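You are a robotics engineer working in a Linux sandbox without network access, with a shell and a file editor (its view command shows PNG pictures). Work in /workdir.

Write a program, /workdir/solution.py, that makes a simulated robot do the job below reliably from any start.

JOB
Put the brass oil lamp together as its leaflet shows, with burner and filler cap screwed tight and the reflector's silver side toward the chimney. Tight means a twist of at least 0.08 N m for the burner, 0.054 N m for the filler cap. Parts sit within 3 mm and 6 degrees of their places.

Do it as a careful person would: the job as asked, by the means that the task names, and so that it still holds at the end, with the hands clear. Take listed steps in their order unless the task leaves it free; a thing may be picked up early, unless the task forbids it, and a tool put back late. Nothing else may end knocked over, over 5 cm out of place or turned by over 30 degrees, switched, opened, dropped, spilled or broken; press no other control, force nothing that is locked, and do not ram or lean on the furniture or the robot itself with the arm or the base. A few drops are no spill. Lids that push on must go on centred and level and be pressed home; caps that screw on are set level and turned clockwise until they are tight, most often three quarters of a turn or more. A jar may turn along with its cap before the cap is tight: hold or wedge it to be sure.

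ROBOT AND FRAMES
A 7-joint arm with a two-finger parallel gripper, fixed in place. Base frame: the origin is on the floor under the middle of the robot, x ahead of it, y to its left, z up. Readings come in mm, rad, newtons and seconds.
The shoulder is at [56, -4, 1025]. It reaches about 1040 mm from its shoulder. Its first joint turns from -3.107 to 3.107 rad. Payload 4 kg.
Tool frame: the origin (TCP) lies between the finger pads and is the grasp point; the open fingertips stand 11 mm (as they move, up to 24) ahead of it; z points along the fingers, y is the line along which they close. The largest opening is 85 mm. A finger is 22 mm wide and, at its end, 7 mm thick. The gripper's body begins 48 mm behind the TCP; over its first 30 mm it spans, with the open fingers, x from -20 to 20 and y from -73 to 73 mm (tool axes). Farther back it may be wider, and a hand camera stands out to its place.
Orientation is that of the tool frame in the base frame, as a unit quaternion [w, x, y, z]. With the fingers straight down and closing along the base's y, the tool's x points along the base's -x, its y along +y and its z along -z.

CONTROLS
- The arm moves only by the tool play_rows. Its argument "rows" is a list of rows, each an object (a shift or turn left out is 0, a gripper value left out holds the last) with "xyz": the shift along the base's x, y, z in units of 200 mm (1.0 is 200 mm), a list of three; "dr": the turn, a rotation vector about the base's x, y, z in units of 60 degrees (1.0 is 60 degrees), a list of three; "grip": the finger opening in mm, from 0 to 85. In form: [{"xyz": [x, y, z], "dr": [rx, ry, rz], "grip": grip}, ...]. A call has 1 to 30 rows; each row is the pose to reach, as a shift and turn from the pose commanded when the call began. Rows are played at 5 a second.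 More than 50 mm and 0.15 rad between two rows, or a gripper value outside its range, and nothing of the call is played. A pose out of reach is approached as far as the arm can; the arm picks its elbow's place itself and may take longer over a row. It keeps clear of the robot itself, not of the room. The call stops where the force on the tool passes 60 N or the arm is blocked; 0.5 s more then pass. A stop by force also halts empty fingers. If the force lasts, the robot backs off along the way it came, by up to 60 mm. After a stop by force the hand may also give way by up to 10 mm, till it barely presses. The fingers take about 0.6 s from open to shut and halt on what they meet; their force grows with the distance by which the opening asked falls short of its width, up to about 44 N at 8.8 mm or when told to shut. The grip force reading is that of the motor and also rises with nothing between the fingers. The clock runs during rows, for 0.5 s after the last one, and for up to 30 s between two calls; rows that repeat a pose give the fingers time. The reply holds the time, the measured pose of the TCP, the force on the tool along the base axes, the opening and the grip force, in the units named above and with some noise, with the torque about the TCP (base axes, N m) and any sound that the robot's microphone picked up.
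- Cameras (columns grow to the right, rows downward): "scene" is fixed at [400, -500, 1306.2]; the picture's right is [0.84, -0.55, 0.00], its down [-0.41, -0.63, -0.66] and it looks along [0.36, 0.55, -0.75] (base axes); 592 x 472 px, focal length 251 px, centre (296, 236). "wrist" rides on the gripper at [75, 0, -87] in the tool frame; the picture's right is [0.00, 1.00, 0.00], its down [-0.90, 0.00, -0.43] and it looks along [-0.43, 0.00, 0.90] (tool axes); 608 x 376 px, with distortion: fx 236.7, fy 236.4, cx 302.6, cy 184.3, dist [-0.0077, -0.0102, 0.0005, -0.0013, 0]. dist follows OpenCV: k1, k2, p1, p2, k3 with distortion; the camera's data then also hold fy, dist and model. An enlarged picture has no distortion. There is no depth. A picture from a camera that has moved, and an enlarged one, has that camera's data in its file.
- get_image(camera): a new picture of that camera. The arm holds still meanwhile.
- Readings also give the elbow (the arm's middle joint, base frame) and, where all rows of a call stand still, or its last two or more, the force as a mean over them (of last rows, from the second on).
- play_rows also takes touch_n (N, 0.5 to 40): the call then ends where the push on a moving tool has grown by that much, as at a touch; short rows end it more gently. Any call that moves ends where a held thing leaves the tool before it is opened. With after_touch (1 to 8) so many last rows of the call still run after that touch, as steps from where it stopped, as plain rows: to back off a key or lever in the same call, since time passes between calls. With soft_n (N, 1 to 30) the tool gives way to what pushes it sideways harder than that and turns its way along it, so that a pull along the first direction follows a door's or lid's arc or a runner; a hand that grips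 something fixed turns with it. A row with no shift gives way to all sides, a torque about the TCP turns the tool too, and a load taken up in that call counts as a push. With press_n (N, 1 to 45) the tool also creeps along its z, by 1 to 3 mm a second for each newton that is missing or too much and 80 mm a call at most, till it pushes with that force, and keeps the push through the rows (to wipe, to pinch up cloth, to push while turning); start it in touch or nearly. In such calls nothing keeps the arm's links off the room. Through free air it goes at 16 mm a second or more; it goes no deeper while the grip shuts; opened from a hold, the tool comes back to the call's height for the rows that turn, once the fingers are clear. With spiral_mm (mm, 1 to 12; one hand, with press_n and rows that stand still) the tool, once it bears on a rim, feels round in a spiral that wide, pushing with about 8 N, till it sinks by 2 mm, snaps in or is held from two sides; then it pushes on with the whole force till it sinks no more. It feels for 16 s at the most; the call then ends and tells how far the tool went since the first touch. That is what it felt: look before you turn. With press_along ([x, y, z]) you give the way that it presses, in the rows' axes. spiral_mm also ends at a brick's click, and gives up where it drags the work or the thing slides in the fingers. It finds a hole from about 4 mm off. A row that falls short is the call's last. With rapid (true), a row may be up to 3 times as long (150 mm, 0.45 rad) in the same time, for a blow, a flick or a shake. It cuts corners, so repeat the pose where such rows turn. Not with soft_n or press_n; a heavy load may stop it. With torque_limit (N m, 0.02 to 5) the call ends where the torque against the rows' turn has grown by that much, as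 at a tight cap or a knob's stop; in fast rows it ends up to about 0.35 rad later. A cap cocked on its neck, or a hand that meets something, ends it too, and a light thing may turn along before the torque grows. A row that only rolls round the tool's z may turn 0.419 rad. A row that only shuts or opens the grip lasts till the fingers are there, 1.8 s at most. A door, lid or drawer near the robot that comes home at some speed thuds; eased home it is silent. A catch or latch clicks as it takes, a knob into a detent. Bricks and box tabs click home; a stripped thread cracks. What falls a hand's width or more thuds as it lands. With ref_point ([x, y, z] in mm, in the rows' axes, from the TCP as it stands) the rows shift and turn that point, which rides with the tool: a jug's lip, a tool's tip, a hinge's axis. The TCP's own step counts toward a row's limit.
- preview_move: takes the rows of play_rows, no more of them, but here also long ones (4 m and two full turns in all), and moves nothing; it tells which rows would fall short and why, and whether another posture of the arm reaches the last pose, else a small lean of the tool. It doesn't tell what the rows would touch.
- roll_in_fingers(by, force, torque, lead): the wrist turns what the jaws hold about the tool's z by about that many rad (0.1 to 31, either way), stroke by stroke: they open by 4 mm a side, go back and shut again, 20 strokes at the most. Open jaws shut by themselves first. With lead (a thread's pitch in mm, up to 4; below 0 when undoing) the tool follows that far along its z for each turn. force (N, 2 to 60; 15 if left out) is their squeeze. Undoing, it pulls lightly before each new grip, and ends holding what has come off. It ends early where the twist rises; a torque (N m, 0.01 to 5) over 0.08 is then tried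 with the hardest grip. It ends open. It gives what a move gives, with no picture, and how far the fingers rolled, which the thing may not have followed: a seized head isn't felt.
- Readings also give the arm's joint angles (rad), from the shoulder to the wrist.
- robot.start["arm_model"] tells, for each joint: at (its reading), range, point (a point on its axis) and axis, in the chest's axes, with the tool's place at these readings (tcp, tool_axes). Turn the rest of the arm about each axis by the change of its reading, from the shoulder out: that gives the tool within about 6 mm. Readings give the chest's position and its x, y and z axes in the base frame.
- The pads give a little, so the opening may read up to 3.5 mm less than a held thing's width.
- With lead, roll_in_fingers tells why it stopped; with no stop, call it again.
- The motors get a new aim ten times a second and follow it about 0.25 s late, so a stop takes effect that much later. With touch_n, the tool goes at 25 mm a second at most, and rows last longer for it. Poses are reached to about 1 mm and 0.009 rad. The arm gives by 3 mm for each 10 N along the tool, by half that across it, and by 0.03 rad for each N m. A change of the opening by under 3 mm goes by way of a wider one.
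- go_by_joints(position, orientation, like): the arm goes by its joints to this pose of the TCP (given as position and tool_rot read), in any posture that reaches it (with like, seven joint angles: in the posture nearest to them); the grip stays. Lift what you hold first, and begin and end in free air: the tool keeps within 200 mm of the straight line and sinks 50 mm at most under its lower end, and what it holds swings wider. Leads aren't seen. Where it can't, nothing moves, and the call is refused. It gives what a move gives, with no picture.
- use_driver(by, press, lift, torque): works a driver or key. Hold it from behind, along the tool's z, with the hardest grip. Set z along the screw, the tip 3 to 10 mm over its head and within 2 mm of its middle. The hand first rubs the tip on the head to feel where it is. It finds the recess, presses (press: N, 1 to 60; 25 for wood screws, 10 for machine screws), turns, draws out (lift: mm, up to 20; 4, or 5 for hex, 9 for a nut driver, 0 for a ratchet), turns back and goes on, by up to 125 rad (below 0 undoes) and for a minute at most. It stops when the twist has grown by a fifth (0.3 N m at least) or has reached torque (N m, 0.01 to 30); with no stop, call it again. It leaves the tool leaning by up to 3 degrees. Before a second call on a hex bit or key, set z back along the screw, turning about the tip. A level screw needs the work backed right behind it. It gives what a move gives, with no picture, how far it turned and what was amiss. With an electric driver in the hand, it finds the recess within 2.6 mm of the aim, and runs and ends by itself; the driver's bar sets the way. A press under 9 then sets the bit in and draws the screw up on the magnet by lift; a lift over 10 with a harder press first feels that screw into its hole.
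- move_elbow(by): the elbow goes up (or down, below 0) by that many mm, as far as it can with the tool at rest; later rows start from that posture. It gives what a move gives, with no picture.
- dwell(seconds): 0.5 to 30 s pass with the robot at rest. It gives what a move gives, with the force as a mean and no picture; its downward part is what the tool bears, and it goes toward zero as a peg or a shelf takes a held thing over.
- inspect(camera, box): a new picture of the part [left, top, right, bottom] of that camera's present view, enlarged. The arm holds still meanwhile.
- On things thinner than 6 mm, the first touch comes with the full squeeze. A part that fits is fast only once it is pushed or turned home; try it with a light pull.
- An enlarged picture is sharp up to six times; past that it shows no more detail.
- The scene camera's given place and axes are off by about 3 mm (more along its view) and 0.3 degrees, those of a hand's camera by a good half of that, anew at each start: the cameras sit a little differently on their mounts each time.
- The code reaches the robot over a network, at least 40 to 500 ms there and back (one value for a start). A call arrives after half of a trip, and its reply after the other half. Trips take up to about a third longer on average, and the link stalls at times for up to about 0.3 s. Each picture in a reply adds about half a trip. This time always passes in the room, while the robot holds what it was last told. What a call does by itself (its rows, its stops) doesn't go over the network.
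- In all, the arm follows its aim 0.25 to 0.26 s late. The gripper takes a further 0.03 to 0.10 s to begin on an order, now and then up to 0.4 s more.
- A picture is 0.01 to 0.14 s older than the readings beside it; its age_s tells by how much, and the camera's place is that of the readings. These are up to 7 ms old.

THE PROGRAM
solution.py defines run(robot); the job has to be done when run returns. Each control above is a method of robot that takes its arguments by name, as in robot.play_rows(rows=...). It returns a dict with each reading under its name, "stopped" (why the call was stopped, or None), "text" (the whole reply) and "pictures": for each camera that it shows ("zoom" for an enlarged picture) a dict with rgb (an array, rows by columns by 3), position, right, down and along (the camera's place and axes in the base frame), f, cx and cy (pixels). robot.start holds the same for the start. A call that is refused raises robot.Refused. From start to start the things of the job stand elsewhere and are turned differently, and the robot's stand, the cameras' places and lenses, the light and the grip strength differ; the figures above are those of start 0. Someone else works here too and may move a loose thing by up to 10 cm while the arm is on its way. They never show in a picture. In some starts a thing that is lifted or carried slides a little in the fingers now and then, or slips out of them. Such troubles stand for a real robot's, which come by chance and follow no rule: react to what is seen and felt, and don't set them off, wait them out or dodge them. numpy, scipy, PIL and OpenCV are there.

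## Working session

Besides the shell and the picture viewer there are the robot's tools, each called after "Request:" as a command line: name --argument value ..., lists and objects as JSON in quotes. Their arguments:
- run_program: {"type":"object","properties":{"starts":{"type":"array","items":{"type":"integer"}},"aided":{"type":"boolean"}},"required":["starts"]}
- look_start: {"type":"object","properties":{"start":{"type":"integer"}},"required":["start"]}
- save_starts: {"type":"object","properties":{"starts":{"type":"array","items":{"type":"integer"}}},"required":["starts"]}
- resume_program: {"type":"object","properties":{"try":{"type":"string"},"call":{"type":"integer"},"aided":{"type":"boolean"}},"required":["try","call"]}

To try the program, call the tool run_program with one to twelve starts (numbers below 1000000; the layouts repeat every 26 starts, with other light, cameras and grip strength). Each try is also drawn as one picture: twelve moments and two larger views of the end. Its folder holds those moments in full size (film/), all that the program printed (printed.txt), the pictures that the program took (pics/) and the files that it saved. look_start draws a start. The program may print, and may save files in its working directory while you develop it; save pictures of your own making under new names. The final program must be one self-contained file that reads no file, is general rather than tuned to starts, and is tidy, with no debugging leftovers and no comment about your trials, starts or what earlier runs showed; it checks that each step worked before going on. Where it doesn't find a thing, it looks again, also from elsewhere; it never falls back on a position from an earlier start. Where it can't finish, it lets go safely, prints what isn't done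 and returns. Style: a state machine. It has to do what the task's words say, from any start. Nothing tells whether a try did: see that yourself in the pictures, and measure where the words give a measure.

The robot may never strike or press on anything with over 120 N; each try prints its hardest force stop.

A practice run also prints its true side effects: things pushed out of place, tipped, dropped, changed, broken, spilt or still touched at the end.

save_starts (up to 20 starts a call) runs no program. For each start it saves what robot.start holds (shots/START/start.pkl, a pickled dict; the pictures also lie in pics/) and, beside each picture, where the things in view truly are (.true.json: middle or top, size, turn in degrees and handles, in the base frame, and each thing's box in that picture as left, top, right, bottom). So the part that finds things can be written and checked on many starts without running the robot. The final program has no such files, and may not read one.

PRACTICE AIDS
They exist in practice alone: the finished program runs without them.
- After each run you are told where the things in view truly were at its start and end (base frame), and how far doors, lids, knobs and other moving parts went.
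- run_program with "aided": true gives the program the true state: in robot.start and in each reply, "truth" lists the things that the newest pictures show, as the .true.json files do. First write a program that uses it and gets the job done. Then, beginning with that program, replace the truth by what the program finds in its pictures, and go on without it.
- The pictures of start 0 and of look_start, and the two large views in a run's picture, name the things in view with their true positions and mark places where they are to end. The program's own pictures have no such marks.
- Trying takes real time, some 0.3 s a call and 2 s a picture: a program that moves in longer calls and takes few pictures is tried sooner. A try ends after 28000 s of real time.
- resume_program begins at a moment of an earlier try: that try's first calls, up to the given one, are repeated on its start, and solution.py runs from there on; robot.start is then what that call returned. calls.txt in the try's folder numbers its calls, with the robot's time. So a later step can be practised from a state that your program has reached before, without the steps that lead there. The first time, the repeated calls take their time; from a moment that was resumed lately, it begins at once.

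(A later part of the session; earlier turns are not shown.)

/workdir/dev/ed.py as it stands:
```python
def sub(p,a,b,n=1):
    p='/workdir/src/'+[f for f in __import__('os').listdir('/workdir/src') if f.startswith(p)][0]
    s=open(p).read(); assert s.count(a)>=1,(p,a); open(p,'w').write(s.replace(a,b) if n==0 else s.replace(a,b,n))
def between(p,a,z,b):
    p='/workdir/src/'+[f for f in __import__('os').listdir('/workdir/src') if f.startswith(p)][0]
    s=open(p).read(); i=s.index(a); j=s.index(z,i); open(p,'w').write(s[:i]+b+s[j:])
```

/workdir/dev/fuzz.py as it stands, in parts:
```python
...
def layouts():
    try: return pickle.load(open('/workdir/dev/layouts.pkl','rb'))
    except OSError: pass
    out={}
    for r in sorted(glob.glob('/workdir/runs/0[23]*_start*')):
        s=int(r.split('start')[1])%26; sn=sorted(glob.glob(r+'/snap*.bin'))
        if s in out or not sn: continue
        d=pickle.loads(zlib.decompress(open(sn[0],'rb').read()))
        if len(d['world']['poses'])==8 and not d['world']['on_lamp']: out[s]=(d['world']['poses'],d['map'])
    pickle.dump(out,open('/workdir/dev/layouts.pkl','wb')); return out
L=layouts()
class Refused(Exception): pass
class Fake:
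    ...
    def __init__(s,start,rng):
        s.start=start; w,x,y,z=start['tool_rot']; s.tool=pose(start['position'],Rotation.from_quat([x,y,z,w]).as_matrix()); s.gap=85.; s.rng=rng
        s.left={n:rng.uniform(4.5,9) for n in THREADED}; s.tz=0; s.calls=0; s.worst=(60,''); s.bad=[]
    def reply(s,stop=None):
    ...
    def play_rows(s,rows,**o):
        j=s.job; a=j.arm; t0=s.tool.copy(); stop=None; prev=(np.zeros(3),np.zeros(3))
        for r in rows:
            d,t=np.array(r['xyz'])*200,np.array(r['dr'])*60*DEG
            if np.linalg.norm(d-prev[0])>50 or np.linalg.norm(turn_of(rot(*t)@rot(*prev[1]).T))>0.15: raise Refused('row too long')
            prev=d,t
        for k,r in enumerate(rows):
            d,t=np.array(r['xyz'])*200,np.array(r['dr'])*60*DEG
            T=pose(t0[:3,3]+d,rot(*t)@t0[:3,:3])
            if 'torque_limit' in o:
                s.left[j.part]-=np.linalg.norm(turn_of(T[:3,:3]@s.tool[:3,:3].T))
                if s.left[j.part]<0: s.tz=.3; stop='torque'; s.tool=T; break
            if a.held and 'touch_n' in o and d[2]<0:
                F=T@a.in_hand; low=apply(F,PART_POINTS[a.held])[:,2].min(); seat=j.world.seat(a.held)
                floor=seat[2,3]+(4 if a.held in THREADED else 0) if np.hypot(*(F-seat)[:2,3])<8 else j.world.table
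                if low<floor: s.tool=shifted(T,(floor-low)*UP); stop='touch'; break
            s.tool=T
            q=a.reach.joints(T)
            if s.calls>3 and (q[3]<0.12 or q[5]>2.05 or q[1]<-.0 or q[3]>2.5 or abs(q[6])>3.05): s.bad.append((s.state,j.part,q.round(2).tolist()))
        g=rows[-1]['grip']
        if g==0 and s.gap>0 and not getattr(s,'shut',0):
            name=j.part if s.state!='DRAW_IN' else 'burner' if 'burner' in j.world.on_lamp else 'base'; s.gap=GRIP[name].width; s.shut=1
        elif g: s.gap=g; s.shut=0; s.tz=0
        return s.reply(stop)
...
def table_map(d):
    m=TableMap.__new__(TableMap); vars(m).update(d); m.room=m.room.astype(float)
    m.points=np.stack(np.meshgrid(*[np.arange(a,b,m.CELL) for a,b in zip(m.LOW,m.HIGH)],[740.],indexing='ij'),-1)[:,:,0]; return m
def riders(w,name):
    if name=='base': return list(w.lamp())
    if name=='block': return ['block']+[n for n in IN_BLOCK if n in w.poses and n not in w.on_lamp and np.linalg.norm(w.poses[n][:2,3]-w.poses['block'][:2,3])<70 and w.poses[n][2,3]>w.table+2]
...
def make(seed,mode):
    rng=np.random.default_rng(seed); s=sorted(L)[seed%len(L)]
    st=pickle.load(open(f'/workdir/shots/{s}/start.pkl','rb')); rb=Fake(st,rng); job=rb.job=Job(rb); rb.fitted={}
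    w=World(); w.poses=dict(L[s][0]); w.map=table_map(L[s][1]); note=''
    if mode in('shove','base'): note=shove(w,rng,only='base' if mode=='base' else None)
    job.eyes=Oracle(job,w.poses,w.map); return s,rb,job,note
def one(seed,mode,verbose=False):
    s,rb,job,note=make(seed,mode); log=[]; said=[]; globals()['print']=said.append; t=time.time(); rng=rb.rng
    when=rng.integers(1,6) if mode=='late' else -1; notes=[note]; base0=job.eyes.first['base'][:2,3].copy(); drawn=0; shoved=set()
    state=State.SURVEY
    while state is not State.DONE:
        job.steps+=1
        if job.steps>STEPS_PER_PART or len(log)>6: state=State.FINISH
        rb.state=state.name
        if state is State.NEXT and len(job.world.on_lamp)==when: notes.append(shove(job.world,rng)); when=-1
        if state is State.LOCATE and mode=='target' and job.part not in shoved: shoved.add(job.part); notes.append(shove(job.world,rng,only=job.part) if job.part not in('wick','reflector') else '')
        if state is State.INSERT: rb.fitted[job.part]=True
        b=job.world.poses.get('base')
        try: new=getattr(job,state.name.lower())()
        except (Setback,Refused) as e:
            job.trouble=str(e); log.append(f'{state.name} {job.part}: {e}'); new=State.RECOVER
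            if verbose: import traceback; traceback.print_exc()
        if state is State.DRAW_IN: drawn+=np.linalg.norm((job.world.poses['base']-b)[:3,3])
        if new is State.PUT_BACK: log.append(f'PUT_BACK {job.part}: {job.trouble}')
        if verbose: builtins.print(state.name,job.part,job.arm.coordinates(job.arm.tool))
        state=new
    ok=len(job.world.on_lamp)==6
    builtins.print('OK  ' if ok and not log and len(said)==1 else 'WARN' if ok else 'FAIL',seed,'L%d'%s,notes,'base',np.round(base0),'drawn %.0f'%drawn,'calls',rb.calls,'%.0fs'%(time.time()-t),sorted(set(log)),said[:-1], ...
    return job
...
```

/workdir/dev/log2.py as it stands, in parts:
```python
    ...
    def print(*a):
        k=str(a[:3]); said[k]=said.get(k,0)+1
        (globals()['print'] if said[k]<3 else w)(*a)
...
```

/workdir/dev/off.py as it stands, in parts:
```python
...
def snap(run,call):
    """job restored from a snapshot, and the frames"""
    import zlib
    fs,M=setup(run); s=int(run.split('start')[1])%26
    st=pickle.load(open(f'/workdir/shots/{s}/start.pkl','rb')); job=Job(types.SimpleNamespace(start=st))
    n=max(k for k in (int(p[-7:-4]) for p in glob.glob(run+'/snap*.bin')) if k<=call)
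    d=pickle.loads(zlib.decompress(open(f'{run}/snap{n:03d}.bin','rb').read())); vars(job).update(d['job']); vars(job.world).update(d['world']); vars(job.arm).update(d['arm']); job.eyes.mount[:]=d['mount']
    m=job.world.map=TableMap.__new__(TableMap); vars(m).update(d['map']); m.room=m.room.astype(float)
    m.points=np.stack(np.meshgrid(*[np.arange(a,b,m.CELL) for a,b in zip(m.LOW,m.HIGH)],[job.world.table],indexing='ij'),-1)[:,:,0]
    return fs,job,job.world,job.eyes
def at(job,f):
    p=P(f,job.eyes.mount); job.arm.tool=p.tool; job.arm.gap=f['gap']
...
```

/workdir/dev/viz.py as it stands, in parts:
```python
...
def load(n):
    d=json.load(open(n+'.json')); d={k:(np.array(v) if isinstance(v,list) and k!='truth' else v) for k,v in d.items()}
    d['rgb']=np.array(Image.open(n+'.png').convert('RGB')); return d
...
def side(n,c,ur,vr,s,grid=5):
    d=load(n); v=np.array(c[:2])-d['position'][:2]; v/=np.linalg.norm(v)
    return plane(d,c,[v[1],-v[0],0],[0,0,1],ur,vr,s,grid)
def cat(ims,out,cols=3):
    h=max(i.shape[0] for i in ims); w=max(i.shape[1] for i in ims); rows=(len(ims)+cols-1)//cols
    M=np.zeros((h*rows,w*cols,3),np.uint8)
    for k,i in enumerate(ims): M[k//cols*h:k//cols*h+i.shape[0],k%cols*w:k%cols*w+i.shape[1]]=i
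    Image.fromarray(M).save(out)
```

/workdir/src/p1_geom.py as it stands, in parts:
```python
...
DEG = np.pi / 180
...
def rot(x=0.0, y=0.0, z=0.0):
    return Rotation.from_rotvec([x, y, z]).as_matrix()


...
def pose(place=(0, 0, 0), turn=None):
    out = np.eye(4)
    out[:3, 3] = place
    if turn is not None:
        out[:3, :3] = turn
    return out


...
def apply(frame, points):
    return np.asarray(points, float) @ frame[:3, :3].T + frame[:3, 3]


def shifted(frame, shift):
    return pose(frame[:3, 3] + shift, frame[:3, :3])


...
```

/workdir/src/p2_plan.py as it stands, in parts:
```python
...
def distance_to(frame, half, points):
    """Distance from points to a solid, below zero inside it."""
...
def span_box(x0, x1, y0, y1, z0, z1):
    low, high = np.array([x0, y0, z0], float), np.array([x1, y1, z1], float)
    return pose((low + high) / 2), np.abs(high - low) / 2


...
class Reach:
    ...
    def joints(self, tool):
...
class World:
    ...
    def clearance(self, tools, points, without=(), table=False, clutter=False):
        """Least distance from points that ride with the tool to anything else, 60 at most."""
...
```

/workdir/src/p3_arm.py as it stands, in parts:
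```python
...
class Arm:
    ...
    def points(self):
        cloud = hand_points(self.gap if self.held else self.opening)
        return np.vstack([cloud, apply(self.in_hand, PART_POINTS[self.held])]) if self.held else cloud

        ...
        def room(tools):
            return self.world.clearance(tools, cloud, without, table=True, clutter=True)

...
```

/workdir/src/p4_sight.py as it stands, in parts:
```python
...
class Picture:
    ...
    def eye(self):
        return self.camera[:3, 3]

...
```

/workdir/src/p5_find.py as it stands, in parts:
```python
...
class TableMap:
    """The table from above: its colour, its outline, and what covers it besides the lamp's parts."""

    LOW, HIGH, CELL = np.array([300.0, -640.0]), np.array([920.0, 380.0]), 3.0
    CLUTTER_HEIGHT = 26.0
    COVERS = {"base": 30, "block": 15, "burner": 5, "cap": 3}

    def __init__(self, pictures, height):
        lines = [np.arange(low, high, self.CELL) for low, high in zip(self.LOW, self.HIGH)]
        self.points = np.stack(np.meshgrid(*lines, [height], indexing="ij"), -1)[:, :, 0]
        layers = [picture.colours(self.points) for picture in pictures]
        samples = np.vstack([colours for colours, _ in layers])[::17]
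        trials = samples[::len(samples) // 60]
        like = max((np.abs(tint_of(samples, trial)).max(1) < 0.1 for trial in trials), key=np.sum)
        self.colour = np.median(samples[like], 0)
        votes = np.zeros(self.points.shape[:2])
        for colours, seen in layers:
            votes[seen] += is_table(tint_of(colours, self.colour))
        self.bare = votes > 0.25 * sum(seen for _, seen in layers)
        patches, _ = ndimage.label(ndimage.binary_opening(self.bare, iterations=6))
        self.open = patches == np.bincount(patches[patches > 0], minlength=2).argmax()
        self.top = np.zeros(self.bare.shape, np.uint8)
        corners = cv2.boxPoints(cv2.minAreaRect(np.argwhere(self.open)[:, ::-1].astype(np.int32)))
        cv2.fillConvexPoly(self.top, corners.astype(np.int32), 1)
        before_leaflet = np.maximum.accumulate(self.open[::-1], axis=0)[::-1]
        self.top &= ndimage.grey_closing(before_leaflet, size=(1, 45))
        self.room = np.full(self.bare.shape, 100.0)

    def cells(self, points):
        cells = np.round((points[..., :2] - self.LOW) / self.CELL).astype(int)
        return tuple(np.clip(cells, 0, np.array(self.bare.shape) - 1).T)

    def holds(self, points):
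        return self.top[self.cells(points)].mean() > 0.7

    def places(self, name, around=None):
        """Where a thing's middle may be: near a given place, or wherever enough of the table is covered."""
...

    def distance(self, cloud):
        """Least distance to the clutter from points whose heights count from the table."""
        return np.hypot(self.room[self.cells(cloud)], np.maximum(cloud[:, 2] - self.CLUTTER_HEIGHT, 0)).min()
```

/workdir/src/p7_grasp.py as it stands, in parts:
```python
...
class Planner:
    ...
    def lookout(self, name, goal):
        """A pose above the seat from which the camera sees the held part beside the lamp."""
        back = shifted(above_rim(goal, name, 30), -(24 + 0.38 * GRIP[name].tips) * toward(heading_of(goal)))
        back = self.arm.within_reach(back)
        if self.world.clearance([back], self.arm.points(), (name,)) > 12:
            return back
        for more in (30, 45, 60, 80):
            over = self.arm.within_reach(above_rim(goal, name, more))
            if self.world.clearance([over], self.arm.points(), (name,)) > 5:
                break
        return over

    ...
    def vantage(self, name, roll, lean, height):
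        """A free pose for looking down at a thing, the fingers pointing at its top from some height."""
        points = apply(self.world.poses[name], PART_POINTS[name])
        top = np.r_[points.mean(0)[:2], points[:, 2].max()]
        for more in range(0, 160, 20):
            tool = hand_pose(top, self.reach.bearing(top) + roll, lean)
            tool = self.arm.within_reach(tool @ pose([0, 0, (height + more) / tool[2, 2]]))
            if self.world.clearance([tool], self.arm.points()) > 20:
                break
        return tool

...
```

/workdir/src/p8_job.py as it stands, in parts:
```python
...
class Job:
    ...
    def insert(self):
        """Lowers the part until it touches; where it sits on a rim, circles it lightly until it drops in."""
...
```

View /tmp/m.png

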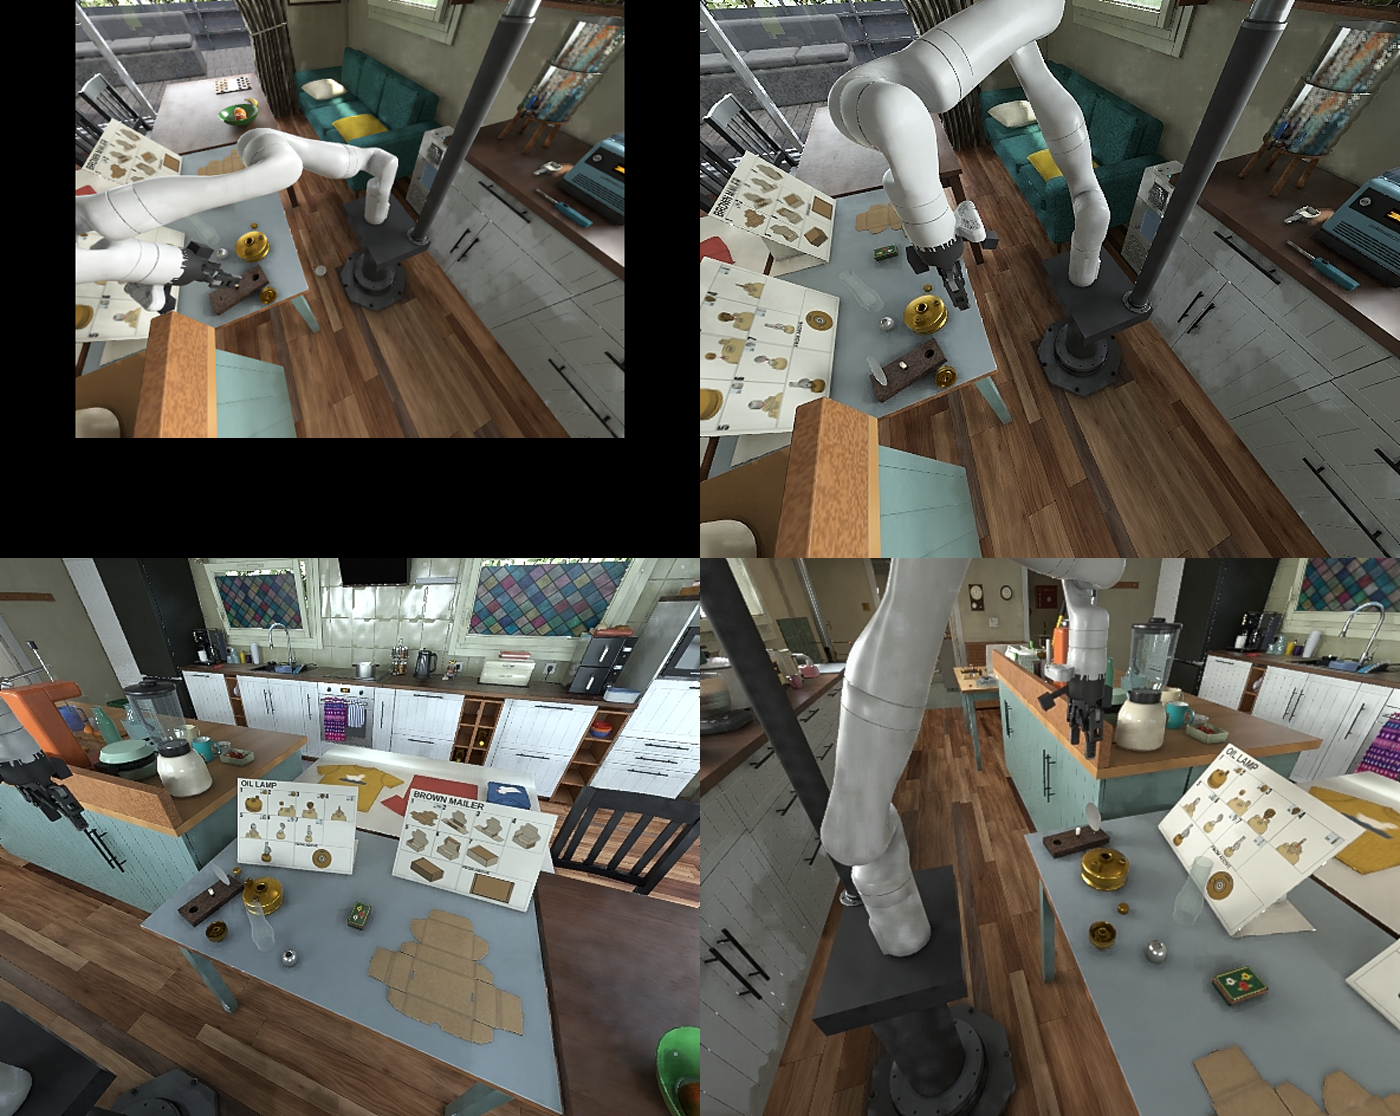

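```bash
cd /workdir && cat > /tmp/a8.py <<'E'
import sys; sys.path.insert(0,'dev')
from fuzz import *
import json
for s in range(26):
    T={}
    for f in glob.glob(f'/workdir/shots/{s}/**/*.true.json',recursive=True):
        t=json.load(open(f)); t=t if isinstance(t,list) else t.get('things',t)
        T.update({x['name']:x for x in t if 'centre' in x})
    g=lambda n:(np.round(T[n]['centre'][:2]).astype(int).tolist() if n in T else None)
    ext=None
    if s in L:
        m=table_map(L[s][1]); P=m.points[m.top>0]; ext=(P[:,0].min(),P[:,0].max(),P[:,1].max())
    lf=T.get('oil lamp leaflet')
    print(s,'tin',g('painted rose tin'),'blender',g('blender'),'wall',g('brown mailer left inner wall'),'leaflet',lf and (lf['centre'],lf['yaw'],lf['size']),'table',ext and [int(e) for e in ext])
E
python /tmp/a8.py; python - <<'E'
import sys; sys.path.insert(0,'/workdir/dev')
from viz import *
import glob
ims=[]
for s,box in ((13,(60,310,240,472)),(21,(30,150,210,312)),(5,(270,90,450,252))):
    f=glob.glob(f'/workdir/shots/{s}/pics/*scene.png')[0]; a=np.array(Image.open(f).convert('RGB')); print(a.shape)
    k=a.shape[1]/592; x0,y0,x1,y1=[int(v*k) for v in box]; c=cv2.resize(a[y0:y1,x0:x1],None,fx=3,fy=3,interpolation=cv2.INTER_CUBIC); print(s,x0,y0); ims.append(c)
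cat(ims,'/tmp/m.png',3)
E
```

```text
0 tin None blender None wall None leaflet None table [483, 885, 113]
1 tin [690, -295] blender None wall [580, -394] leaflet None table [432, 882, 314]
2 tin None blender None wall None leaflet None table [432, 879, 209]
3 tin [690, -395] blender None wall [580, -494] leaflet None table [429, 879, 206]
4 tin None blender None wall None leaflet None table [429, 882, 272]
5 tin None blender None wall None leaflet ([845.0, -11.0, 873.0], -101.0, [420.0, 193.0, 265.0]) table [378, 879, 305]
6 tin None blender None wall None leaflet None table [477, 882, 209]
7 tin None blender None wall None leaflet None table [375, 882, 200]
8 tin None blender None wall None leaflet None table [432, 879, 155]
9 tin [740, -345] blender None wall [630, -444] leaflet None table None
10 tin None blender None wall None leaflet None table [528, 879, 257]
11 tin None blender None wall None leaflet None table [429, 879, 206]
12 tin None blender None wall None leaflet None table [426, 885, 116]
13 tin None blender None wall None leaflet None table [432, 882, 209]
14 tin None blender None wall None leaflet None table [480, 882, 311]
15 tin [640, -345] blender None wall [530, -444] leaflet None table [381, 879, 266]
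16 tin [640, -345] blender None wall [530, -444] leaflet None table [378, 882, 269]
17 tin None blender None wall None leaflet None table [423, 882, 248]
18 tin None blender None wall None leaflet ([935.0, -168.0, 873.0], -83.0, [420.0, 193.0, 265.0]) table [429, 882, 152]
19 tin None blender None wall None leaflet None table [381, 879, 158]
20 tin None blender None wall None leaflet None table [429, 882, 206]
21 tin None blender None wall None leaflet None table [429, 882, 113]
22 tin None blender None wall None leaflet None table [432, 882, 158]
23 tin None blender None wall None leaflet None table [375, 882, 266]
24 tin None blender None wall None leaflet None table [432, 882, 206]
25 tin None blender None wall None leaflet None table [477, 882, 161]
(472, 592, 3)
13 60 310
(472, 592, 3)
21 30 150
(472, 592, 3)
5 270 90
```

View /tmp/m.png

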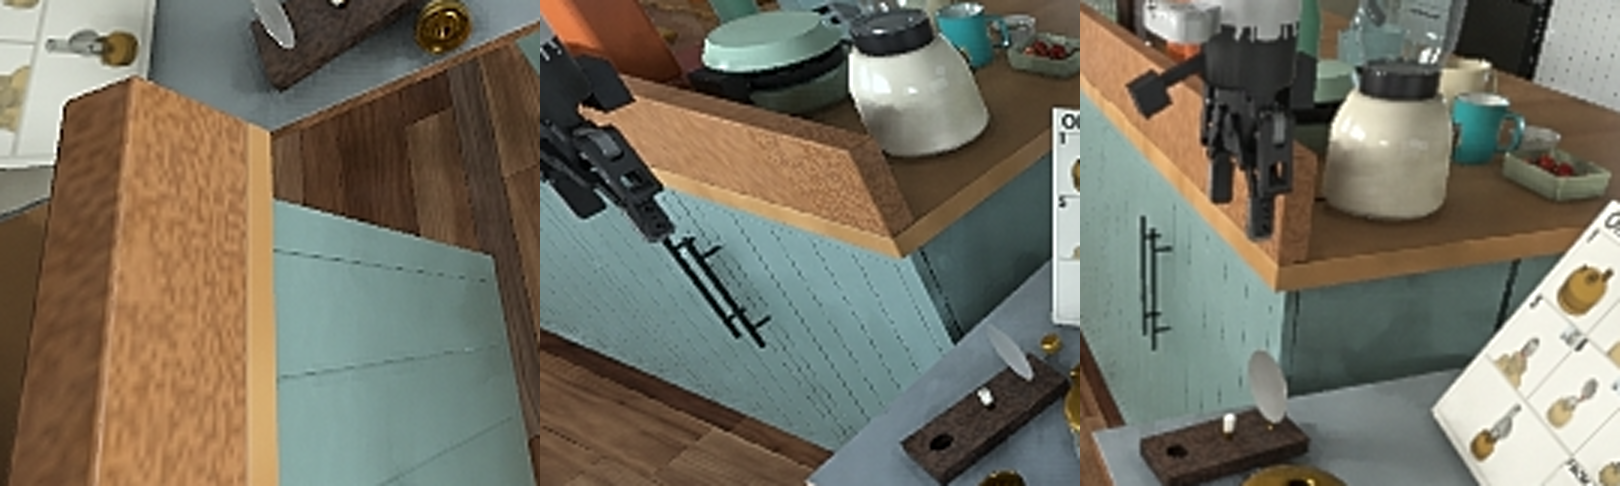

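```bash
cd /workdir && cat > /tmp/a9.py <<'E'
import pickle,numpy as np
off={13:(430,210),21:(430,110),5:(380,310)}
def tri(obs):
    A=np.zeros((3,3)); b=np.zeros(3); rays=[]
    for s,(u,v) in obs.items():
        p=pickle.load(open(f'/workdir/shots/{s}/start.pkl','rb'))['pictures']['scene']
        d=np.array(p['along'])+np.array(p['right'])*(u-p['cx'])/p['f']+np.array(p['down'])*(v-p['cy'])/p['f']; d/=np.linalg.norm(d)
        o=np.array(p['position'])-[*off[s],740]; M=np.eye(3)-np.outer(d,d); A+=M; b+=M@o; rays.append((M,o))
    x=np.linalg.solve(A,b); return x.round(),[round(np.linalg.norm(M@(x-o))) for M,o in rays]
print('upstand top',tri({13:(105,335.7),21:(133.3,199.3),5:(342.3,140.7)}))
print('counter corner',tri({13:(150,354),21:(151,236),5:(336.7,186.7)}))
E
python /tmp/a9.py; grep -h -o "oil lamp leaflet middle [^;]*" runs/*/printed.txt | head; python - <<'E'
import glob,json
seen={}
for r in sorted(glob.glob('/workdir/runs/0[123]*_start*')):
    s=int(r.split('start')[1])%26
    if s in seen: continue
    for v in sorted(glob.glob(r+'/v*.json'))[::-1][:1]:
        t=(json.load(open(v)).get('truth') or {}).get('leaflet')
        if t: seen[s]=(t['name'],t['centre'],t['yaw'])
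for s in sorted(seen): print(s,seen[s])
E
```

```text
upstand top (array([256.,  43., 289.]), [5, 1, 4])
counter corner (array([254.,  43., 123.]), [2, 1, 2])
0 ('oil lamp leaflet', [939.0, -235.0, 873.0], -93.0)
1 ('oil lamp leaflet', [943.0, 14.0, 873.0], -98.0)
2 ('oil lamp leaflet', [903.0, -63.0, 873.0], -81.0)
3 ('oil lamp leaflet', [925.0, -47.0, 873.0], -84.0)
4 ('oil lamp leaflet', [894.0, -114.0, 873.0], -82.0)
5 ('oil lamp leaflet', [845.0, -11.0, 873.0], -101.0)
6 ('oil lamp leaflet', [962.0, -117.0, 873.0], -100.0)
7 ('oil lamp leaflet', [900.0, -31.0, 873.0], -92.0)
8 ('oil lamp leaflet', [950.0, -146.0, 873.0], -86.0)
9 ('oil lamp leaflet', [968.0, -9.0, 873.0], -97.0)
10 ('oil lamp leaflet', [971.0, -28.0, 873.0], -93.0)
11 ('oil lamp leaflet', [942.0, -91.0, 873.0], -80.0)
12 ('oil lamp leaflet', [919.0, -205.0, 873.0], -104.0)
13 ('oil lamp leaflet', [945.0, -33.0, 873.0], -91.0)
14 ('oil lamp leaflet', [982.0, 55.0, 873.0], -99.0)
15 ('oil lamp leaflet', [906.0, -13.0, 873.0], -93.0)
16 ('oil lamp leaflet', [889.0, 22.0, 873.0], -91.0)
17 ('oil lamp leaflet', [894.0, -55.0, 873.0], -96.0)
18 ('oil lamp leaflet', [935.0, -168.0, 873.0], -83.0)
19 ('oil lamp leaflet', [895.0, -98.0, 873.0], -88.0)
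20 ('oil lamp leaflet', [921.0, -143.0, 873.0], -88.0)
21 ('oil lamp leaflet', [888.0, -185.0, 873.0], -77.0)
22 ('oil lamp leaflet', [928.0, -148.0, 873.0], -82.0)
23 ('oil lamp leaflet', [891.0, -75.0, 873.0], -89.0)
24 ('oil lamp leaflet', [892.0, -106.0, 873.0], -87.0)
25 ('oil lamp leaflet', [961.0, -192.0, 873.0], -75.0)
```

```bash
cd /workdir && python - <<'E'
s=open('/workdir/dev/fuzz.py').read()
s=s.replace("class Refused(Exception): pass",'''LEAF={0:(939,-235,-93),1:(943,14,-98),2:(903,-63,-81),3:(925,-47,-84),4:(894,-114,-82),5:(845,-11,-101),6:(962,-117,-100),7:(900,-31,-92),8:(950,-146,-86),9:(968,-9,-97),10:(971,-28,-93),11:(942,-91,-80),12:(919,-205,-104),13:(945,-33,-91),14:(982,55,-99),15:(906,-13,-93),16:(889,22,-91),17:(894,-55,-96),18:(935,-168,-83),19:(895,-98,-88),20:(921,-143,-88),21:(888,-185,-77),22:(928,-148,-82),23:(891,-75,-89),24:(892,-106,-87),25:(961,-192,-75)}
def room_of(s,m):
    P=m.points[m.top>0]; x=round((P[:,0].min()-30)/50)*50+30; y=round((P[:,1].max()-10)/50)*50+10; lx,ly,yaw=LEAF[s]
    foot=pose([lx,ly,740],rot(z=(yaw+90)*DEG))@pose([-96,0,0],rot(y=27*DEG))
    return {'board':span_box(x+255,x+290,y+43,1500,0,1029),'counter':span_box(x+254,1500,y+43,1500,0,863),'leaflet':(foot@pose([2,0,148]),np.array([2,210,148.]))}
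class Refused(Exception): pass''')
s=s.replace("            q=a.reach.joints(T)\n","""            q=a.reach.joints(T); C=apply(T,cloud)
            for n,(F,h) in s.room.items():
                s.worst=min(s.worst,(round(float(distance_to(F,h,C).min())),n,s.state,j.part))
""")
s=s.replace("prev=(np.zeros(3),np.zeros(3))\n","prev=(np.zeros(3),np.zeros(3)); cloud=a.points()\n")
s=s.replace("s.worst=(60,'')","s.worst=(999,'')")
s=s.replace("    if mode in('shove'","    rb.room=room_of(s,w.map)\n    if mode in('shove'")
s=s.replace("rb.bad[:1],flush","rb.bad[:1],rb.worst,flush")
s=s.replace("'OK  ' if ok and not log","'NEAR' if rb.worst[0]<8 else 'OK  ' if ok and not log")
open('/workdir/dev/fuzz.py','w').write(s)
s=open('/workdir/dev/fuzz.py').read().replace("'/workdir/runs/0[23]*_start*'","'/workdir/runs/0[234]*_start*'")
open('/workdir/dev/fuzz.py','w').write(s)
E
rm dev/layouts.pkl; python -c "
import sys; sys.path.insert(0,'dev'); import fuzz; print(sorted(fuzz.L))"; cat > dev/fz.sh <<'E'
#!/bin/bash
# fz.sh first last mode : two halves in parallel
cd /workdir; m=$(( ($1+$2)/2 ))
timeout 560 python dev/fuzz.py $1 $m $3 > /tmp/f1.txt 2>&1 &
timeout 560 python dev/fuzz.py $m $2 $3 > /tmp/f2.txt 2>&1; wait
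cat /tmp/f1.txt /tmp/f2.txt > /tmp/f.txt; cut -c1-4 /tmp/f.txt | sort | uniq -c | tr '\n' ' '; echo
E
chmod +x dev/fz.sh; dev/fz.sh 0 26 plain; cut -c1-200 /tmp/f.txt
```

```text
[0, 1, 2, 3, 4, 5, 6, 7, 8, 9, 10, 11, 12, 13, 14, 15, 16, 17, 18, 19, 20, 21, 22, 23, 24, 25]
      1 NEAR      25 OK   
OK   0 L0 [''] base [ 659. -173.] drawn 0 calls 170 8s [] [] [] (49, 'board', 'CARRY', 'reflector')
OK   1 L1 [''] base [636.  -7.] drawn 0 calls 169 4s [] [] [] (107, 'leaflet', 'PICK', 'chimney')
OK   2 L2 [''] base [ 675. -223.] drawn 18 calls 177 6s [] [] [] (77, 'leaflet', 'PICK', 'reflector')
OK   3 L3 [''] base [706. -49.] drawn 14 calls 180 5s [] [] [] (49, 'leaflet', 'PICK', 'burner')
OK   4 L4 [''] base [677. -66.] drawn 0 calls 174 3s [] [] [] (96, 'leaflet', 'SCREW', 'burner')
OK   5 L5 [''] base [535.  58.] drawn 0 calls 168 3s [] [] [] (53, 'leaflet', 'PICK', 'chimney')
OK   6 L6 [''] base [620. -30.] drawn 0 calls 174 4s [] [] [] (61, 'leaflet', 'PICK', 'burner')
OK   7 L7 [''] base [ 643. -183.] drawn 0 calls 175 4s [] [] [] (64, 'board', 'CARRY', 'reflector')
OK   8 L8 [''] base [ 684. -122.] drawn 0 calls 167 4s [] [] [] (32, 'board', 'CARRY', 'reflector')
OK   9 L9 [''] base [746. -89.] drawn 48 calls 178 4s [] [] [] (32, 'board', 'LOCATE', 'reflector')
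OK   10 L10 [''] base [732.  -5.] drawn 38 calls 192 4s [] [] [] (70, 'leaflet', 'PICK', 'burner')
OK   11 L11 [''] base [710. -86.] drawn 0 calls 164 3s [] [] [] (48, 'board', 'CARRY', 'reflector')
OK   12 L12 [''] base [ 689. -123.] drawn 0 calls 176 3s [] [] [] (39, 'board', 'CARRY', 'burner')
OK   13 L13 [''] base [583. -42.] drawn 0 calls 181 3s [] [] [] (31, 'board', 'LOCATE', 'burner')
OK   14 L14 [''] base [717.  13.] drawn 0 calls 171 3s [] [] [] (91, 'board', 'CARRY', 'reflector')
OK   15 L15 [''] base [544.  -9.] drawn 0 calls 168 3s [] [] [] (65, 'board', 'CARRY', 'reflector')
OK   16 L16 [''] base [684. 107.] drawn 0 calls 170 4s [] [] [] (50, 'board', 'CARRY', 'reflector')
OK   17 L17 [''] base [694. -83.] drawn 0 calls 169 4s [] [] [] (44, 'leaflet', 'SCREW', 'cap')
OK   18 L18 [''] base [ 673. -109.] drawn 0 calls 165 3s [] [] [] (25, 'board', 'CARRY', 'reflector')
OK   19 L19 [''] base [ 519. -132.] drawn 0 calls 177 4s [] [] [] (46, 'board', 'CARRY', 'reflector')
OK   20 L20 [''] base [ 656. -101.] drawn 0 calls 165 4s [] [] [] (83, 'leaflet', 'PICK', 'dome')
NEAR 21 L21 [''] base [ 640. -194.] drawn 0 calls 177 5s [] [] [] (3, 'leaflet', 'PICK', 'cap')
OK   22 L22 [''] base [ 616. -194.] drawn 0 calls 169 4s [] [] [] (62, 'board', 'CARRY', 'reflector')
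OK   23 L23 [''] base [586. -58.] drawn 0 calls 175 4s [] [] [] (63, 'leaflet', 'PICK', 'cap')
OK   24 L24 [''] base [ 642. -140.] drawn 0 calls 168 3s [] [] [] (70, 'board', 'CARRY', 'reflector')
OK   25 L25 [''] base [ 560. -121.] drawn 0 calls 163 3s [] [] [] (40, 'leaflet', 'PICK', 'burner')
```

```bash
cd /workdir && python - <<'E'
import sys; sys.path.insert(0,'dev')
from ed import *
sub('p5','''    """The table from above: its colour, its outline, and what covers it besides the lamp's parts."""
''','''    """The table from above: its colour, its outline, what covers it besides the lamp's parts, and what borders it."""
''')
sub('p5','''    CLUTTER_HEIGHT = 26.0
''','''    CLUTTER_HEIGHT = 26.0
    LEAFLET_HEIGHT, LEAFLET_LEAN = 270.0, 27 * DEG
    COUNTER = span_box(245, 1200, 33, 1000, 0, 295)  # from the table's near left corner
''')
sub('p5','''        self.room = np.full(self.bare.shape, 100.0)

''','''        self.room = np.full(self.bare.shape, 100.0)
        self.mark_borders()

    def mark_borders(self):
        """The leaflet rises from where the open table ends, and a counter stands off its left side."""
        self.far_edge = np.where(self.top.any(0), np.where(self.top, self.points[..., 0], 0).max(0), np.inf)
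        on_top = self.points[self.top > 0]
        self.counter = shifted(self.COUNTER[0], [on_top[:, 0].min(), on_top[:, 1].max(), 0]), self.COUNTER[1]

''')
between('p5','    def distance(self, cloud):','        return np.hypot(self.room','')
sub('p5','''        return np.hypot(self.room[self.cells(cloud)], np.maximum(cloud[:, 2] - self.CLUTTER_HEIGHT, 0)).min()
''','''    def distance(self, cloud):
        """Least distance to the clutter and the borders from points whose heights count from the table."""
        cells, height = self.cells(cloud), cloud[:, 2]
        clutter = np.hypot(self.room[cells], np.maximum(height - self.CLUTTER_HEIGHT, 0))
        leaflet = (self.far_edge[cells[1]] - cloud[:, 0]) * np.cos(self.LEAFLET_LEAN) + height * np.sin(self.LEAFLET_LEAN)
        return min(clutter.min(), np.maximum(leaflet, height - self.LEAFLET_HEIGHT).min(), distance_to(*self.counter, cloud).min())
''')
for f,a in (('dev/fuzz.py',"[740.],indexing='ij'),-1)[:,:,0]; return m"),):
    s=open(f).read().replace(a,"[740.],indexing='ij'),-1)[:,:,0]\n    if hasattr(m,'mark_borders'): m.mark_borders()\n    return m"); open(f,'w').write(s)
s=open('dev/off.py').read().replace("[:,:,0]\n    return fs,job","[:,:,0]; m.mark_borders()\n    return fs,job"); open('dev/off.py','w').write(s)
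E
cat > /tmp/a10.py <<'E'
import sys; sys.path.insert(0,'dev')
from fuzz import *
from viz import cat
ims=[]
for s in range(26):
    m=table_map(L[s][1]); im=np.zeros(m.top.shape+(3,),np.uint8); im[m.top>0]=(90,90,90); im[m.open]=(140,140,140); im[m.room<1]=(200,120,0)
    px=lambda p:tuple(int(v) for v in np.round((np.array(p[:2])-m.LOW)/m.CELL)[::-1])
    F,h=room_of(s,m)['leaflet']; cv2.line(im,px(apply(F,[0,-210,-148])),px(apply(F,[0,210,-148])),(255,0,0),1)
    for k,F in L[s][0].items(): cv2.circle(im,px(F[:3,3]),int({'base':20,'block':13}.get(k,5)),(0,255,0),1)
    cv2.putText(im,str(s),(5,15),0,.5,(255,255,0)); ims.append(im)
cat(ims,'/tmp/m.png',5)
E
python /tmp/a10.py; grep -h "find dome" runs/0{26,27,33,34}*/log.txt | awk '{print ($4=="True")?substr($5,1,3):"none"}' | sort | uniq -c | tr '\n' ' '; for n in chimney wick reflector; do echo; echo $n; grep -h "find $n" runs/0{26,27,34}*/log.txt | awk '{print ($4=="True")?substr($5,1,3):"none"}' | sort | uniq -c | tr '\n' ' '; done
```

```text
      3 0.4      45 0.5      73 0.6      25 0.7       1 none 
chimney
      2 0.5      28 0.6      36 0.7       2 0.8 
wick
      2 0.5       3 0.6      37 0.7      22 0.8 
reflector
      4 0.6      41 0.7      23 0.8 Traceback (most recent call last):
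  File "/tmp/a10.py", line 6, in <module>
    m=table_map(L[s][1]); im=np.zeros(m.top.shape+(3,),np.uint8); im[m.top>0]=(90,90,90); im[m.open]=(140,140,140); im[m.room<1]=(200,120,0)
                                                                                             ^^^^^^
AttributeError: 'TableMap' object has no attribute 'open'
```

View /tmp/m.png

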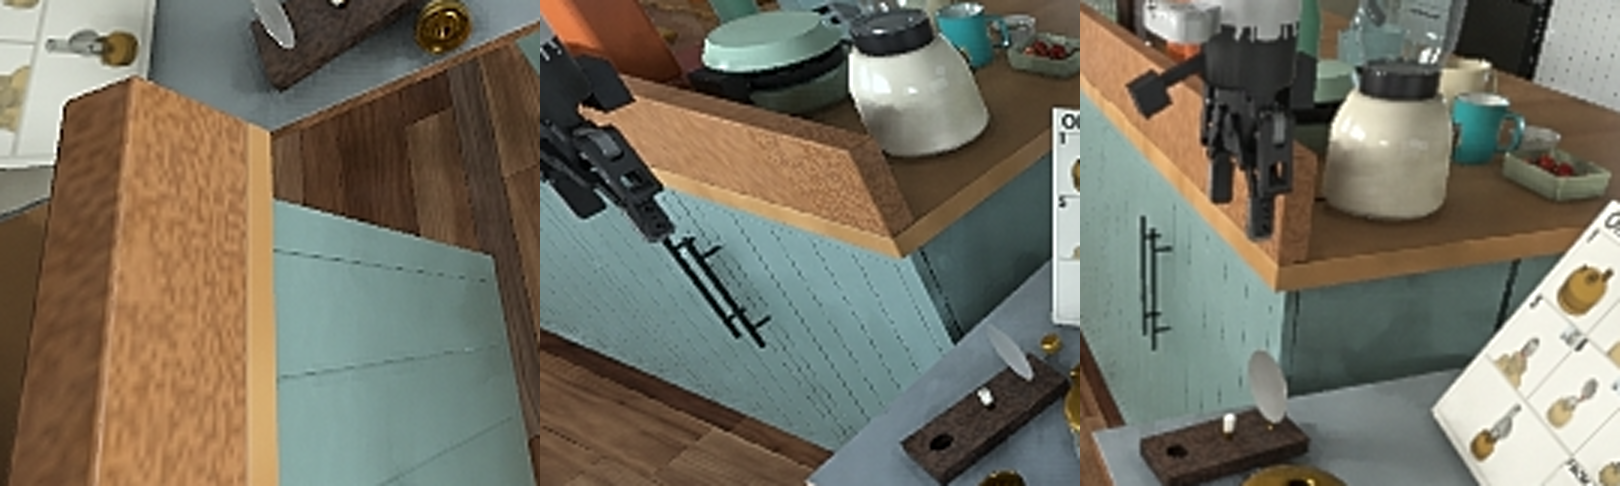

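```bash
cd /workdir && sed -i "s/sorted(glob.glob('\/workdir\/runs\/0\[234\]\*_start\*')):/sorted(glob.glob('\/workdir\/runs\/0[234]*_start*'))[::-1]:/" dev/fuzz.py && rm dev/layouts.pkl && sed -i 's/im\[m.open\]=(140,140,140)/im[getattr(m,"open",m.top>9)]=(140,140,140)/' /tmp/a10.py && python /tmp/a10.py
```

```text
(no output)
```

View /tmp/m.png

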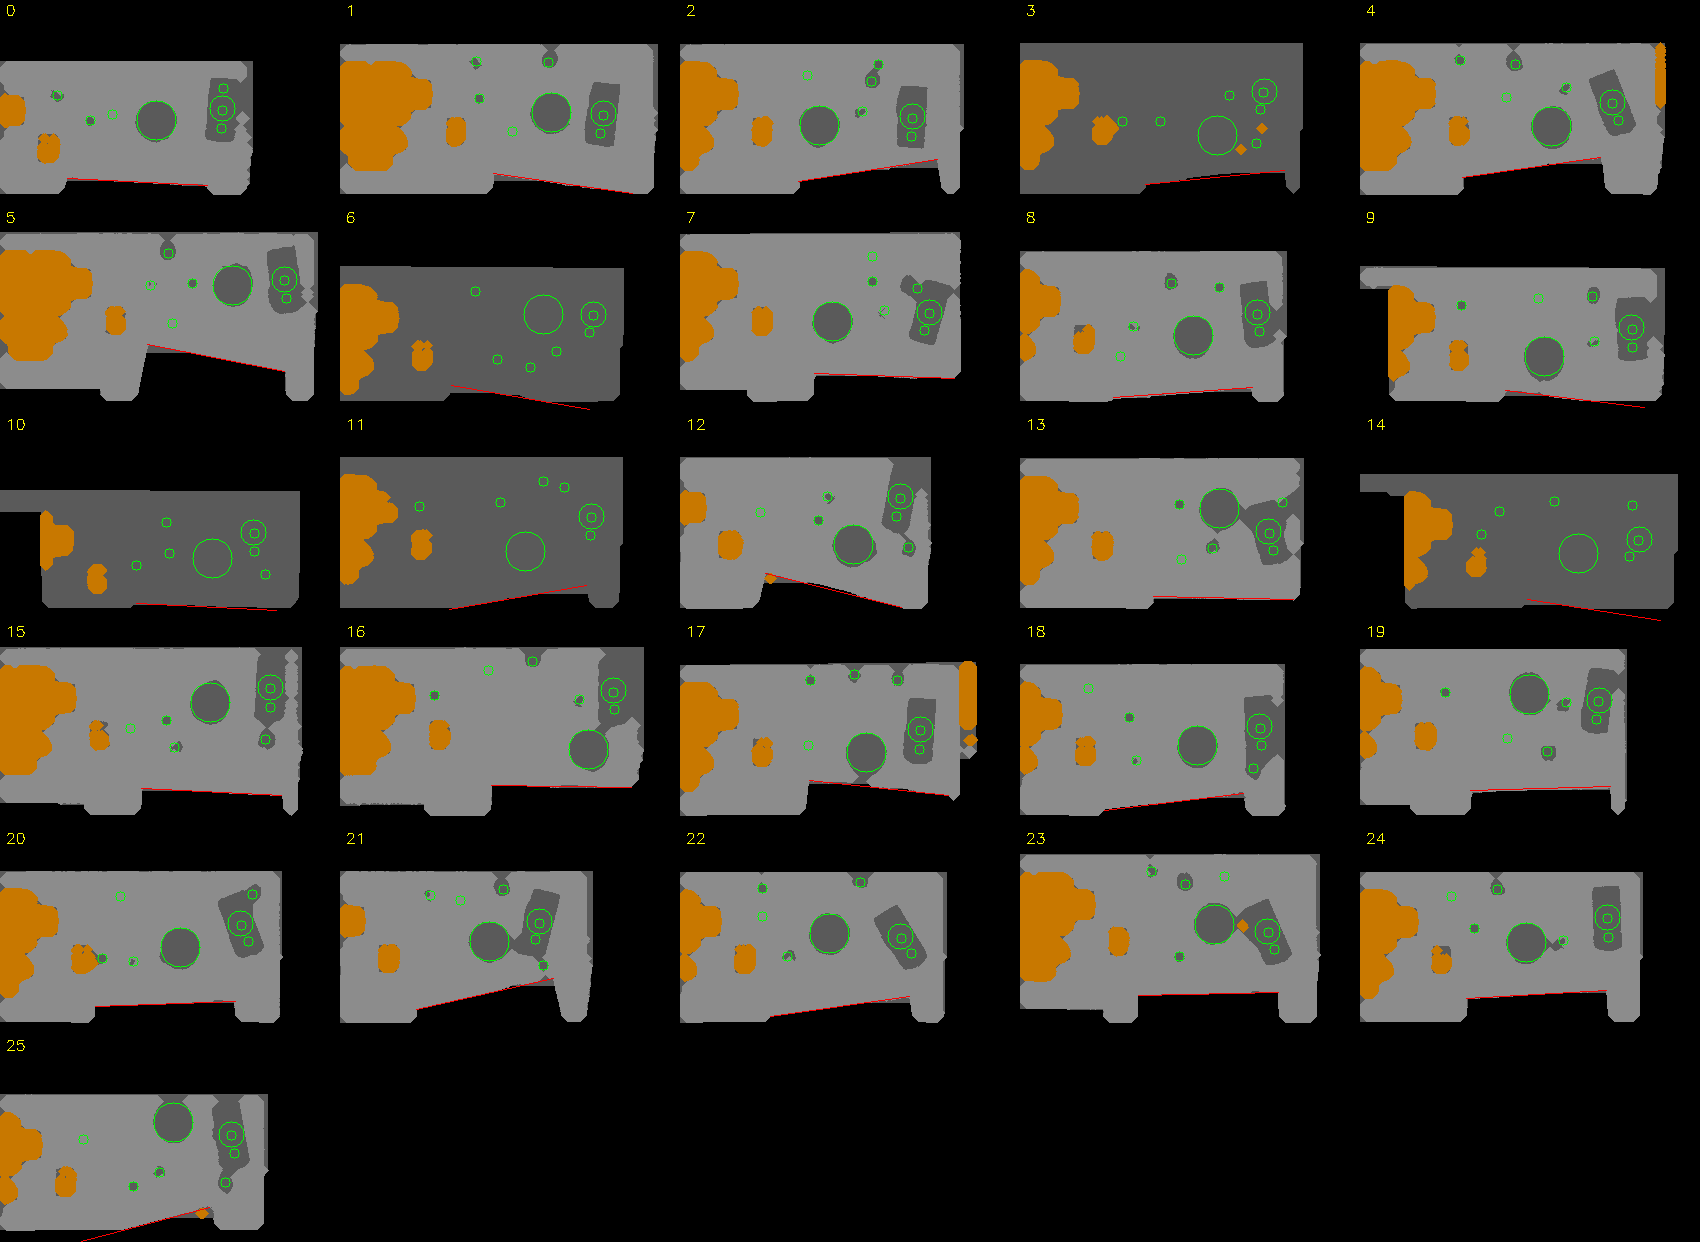

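```bash
cd /workdir && python - <<'E'
import sys; sys.path.insert(0,'dev')
from ed import *
between('p5','        self.far_edge = np.where','    def cells(self','''        x, y = (np.ma.array(self.points[..., axis], mask=self.top == 0) for axis in (0, 1))
        self.far_edge = ndimage.minimum_filter1d(x.max(0).filled(np.inf), 15) - 15
        self.counter = shifted(self.COUNTER[0], [x.min(), np.percentile(y.max(1).compressed(), 25), 0]), self.COUNTER[1]

''')
sub('p7',"if self.world.clearance([back], self.arm.points(), (name,)) > 12:","if self.world.clearance([back], self.arm.points(), (name,), clutter=True) > 12:")
sub('p7',"if self.world.clearance([tool], self.arm.points()) > 20:","if self.world.clearance([tool], self.arm.points(), clutter=True) > 20:")
E
python - <<'E'
import sys; sys.path.insert(0,'/workdir/dev')
from fuzz import *
for s in range(26):
    m=table_map(L[s][1]); F,h=m.counter; G,g=room_of(s,m)['board']; print(s,(F[:2,3]-h[:2])-(G[:2,3]-g[:2]),end='; ')
E
sed -i 's/y=round((P\[:,1\].max()-10)\/50)\*50+10;/y=round((P[:,1].max()-10)\/50)*50+10 if s!=17 else 210;/' dev/fuzz.py; echo; dev/fz.sh 0 26 plain; cut -c1-200 /tmp/f.txt | awk '{print $3,$NF,$(NF-1),$(NF-2),$(NF-3)}' | tr '\n' ';'
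```

```text
0 [ -7. -10.]; 1 [ -8. -21.]; 2 [ -8. -23.]; 3 [-11. -23.]; 4 [-11.  -7.]; 5 [-15. -21.]; 6 [-13. -23.]; 7 [-15. -23.]; 8 [ -8. -21.]; 9 [-13.  -1.]; 10 [-12. -16.]; 11 [-11. -23.]; 12 [-11. -19.]; 13 [ -8. -20.]; 14 [-10. -21.]; 15 [-12. -13.]; 16 [-12. -16.]; 17 [-17. -73.]; 18 [-11. -18.]; 19 [ -6. -12.]; 20 [-11. -23.]; 21 [-11. -10.]; 22 [ -8. -18.]; 23 [-12. -19.]; 24 [ -8. -23.]; 25 [-13. -21.]; 
     26 OK   
L0 'reflector') 'CARRY', 'board', (48,;L1 'chimney') 'PICK', 'leaflet', (107,;L2 'reflector') 'PICK', 'leaflet', (77,;L3 'burner') 'PICK', 'leaflet', (49,;L4 'burner') 'SCREW', 'leaflet', (96,;L5 'chimney') 'PICK', 'leaflet', (53,;L6 'burner') 'PICK', 'leaflet', (61,;L7 'reflector') 'CARRY', 'board', (64,;L8 'reflector') 'CARRY', 'board', (69,;L9 'reflector') 'LOCATE', 'board', (32,;L10 'burner') 'PICK', 'leaflet', (70,;L11 'reflector') 'CARRY', 'board', (48,;L12 'burner') 'CARRY', 'board', (53,;L13 'burner') 'LOCATE', 'board', (39,;L14 'reflector') 'CARRY', 'board', (91,;L15 'reflector') 'CARRY', 'board', (64,;L16 'reflector') 'CARRY', 'board', (50,;L17 'cap') 'SCREW', 'leaflet', (44,;L18 'burner') 'PICK', 'leaflet', (36,;L19 'reflector') 'CARRY', 'board', (45,;L20 'dome') 'PICK', 'leaflet', (83,;L21 'cap') 'PICK', 'leaflet', (17,;L22 'reflector') 'CARRY', 'board', (62,;L23 'cap') 'PICK', 'leaflet', (63,;L24 'reflector') 'CARRY', 'board', (70,;L25 'burner') 'PICK', 'leaflet', (40,;
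```

```bash
cd /workdir && dev/fz.sh 1000 1208 target; grep -v "^OK" /tmp/f.txt | cut -c1-330
```

```text
      1 FAIL       2 NEAR     205 OK   
NEAR 1061 L21 ['', 'cap->[700.  26.]', 'burner->[ 524. -134.]', '', 'dome->[ 567. -425.]', '', 'chimney->[ 584. -291.]'] base [ 640. -193.] drawn 0 calls 168 4s [] [] [] (5, 'leaflet', 'PICK', 'cap')
NEAR 1139 L21 ['', 'cap->[760.  52.]', 'burner->[ 461. -242.]', '', 'dome->[ 558. -371.]', '', 'chimney->[ 572. -321.]'] base [ 640. -193.] drawn 0 calls 170 4s [] [] [] (6, 'leaflet', 'PICK', 'cap')
FAIL 1150 L6 ['', 'cap->[ 583. -184.]', 'burner->[ 813. -142.]'] base [620. -30.] drawn 0 calls 137 4s ['LOCATE burner: there is no way to grasp the burner'] [] [] (118, 'board', 'SURVEY', 'burner')
```

```bash
cd /workdir && dev/fz.sh 2000 2156 base; grep -v "^OK" /tmp/f.txt | cut -c1-260; grep "^OK" /tmp/f.txt | grep -v "\[\] \[\] \[\]" | cut -c1-260 | head
```

```text
    156 OK   
```

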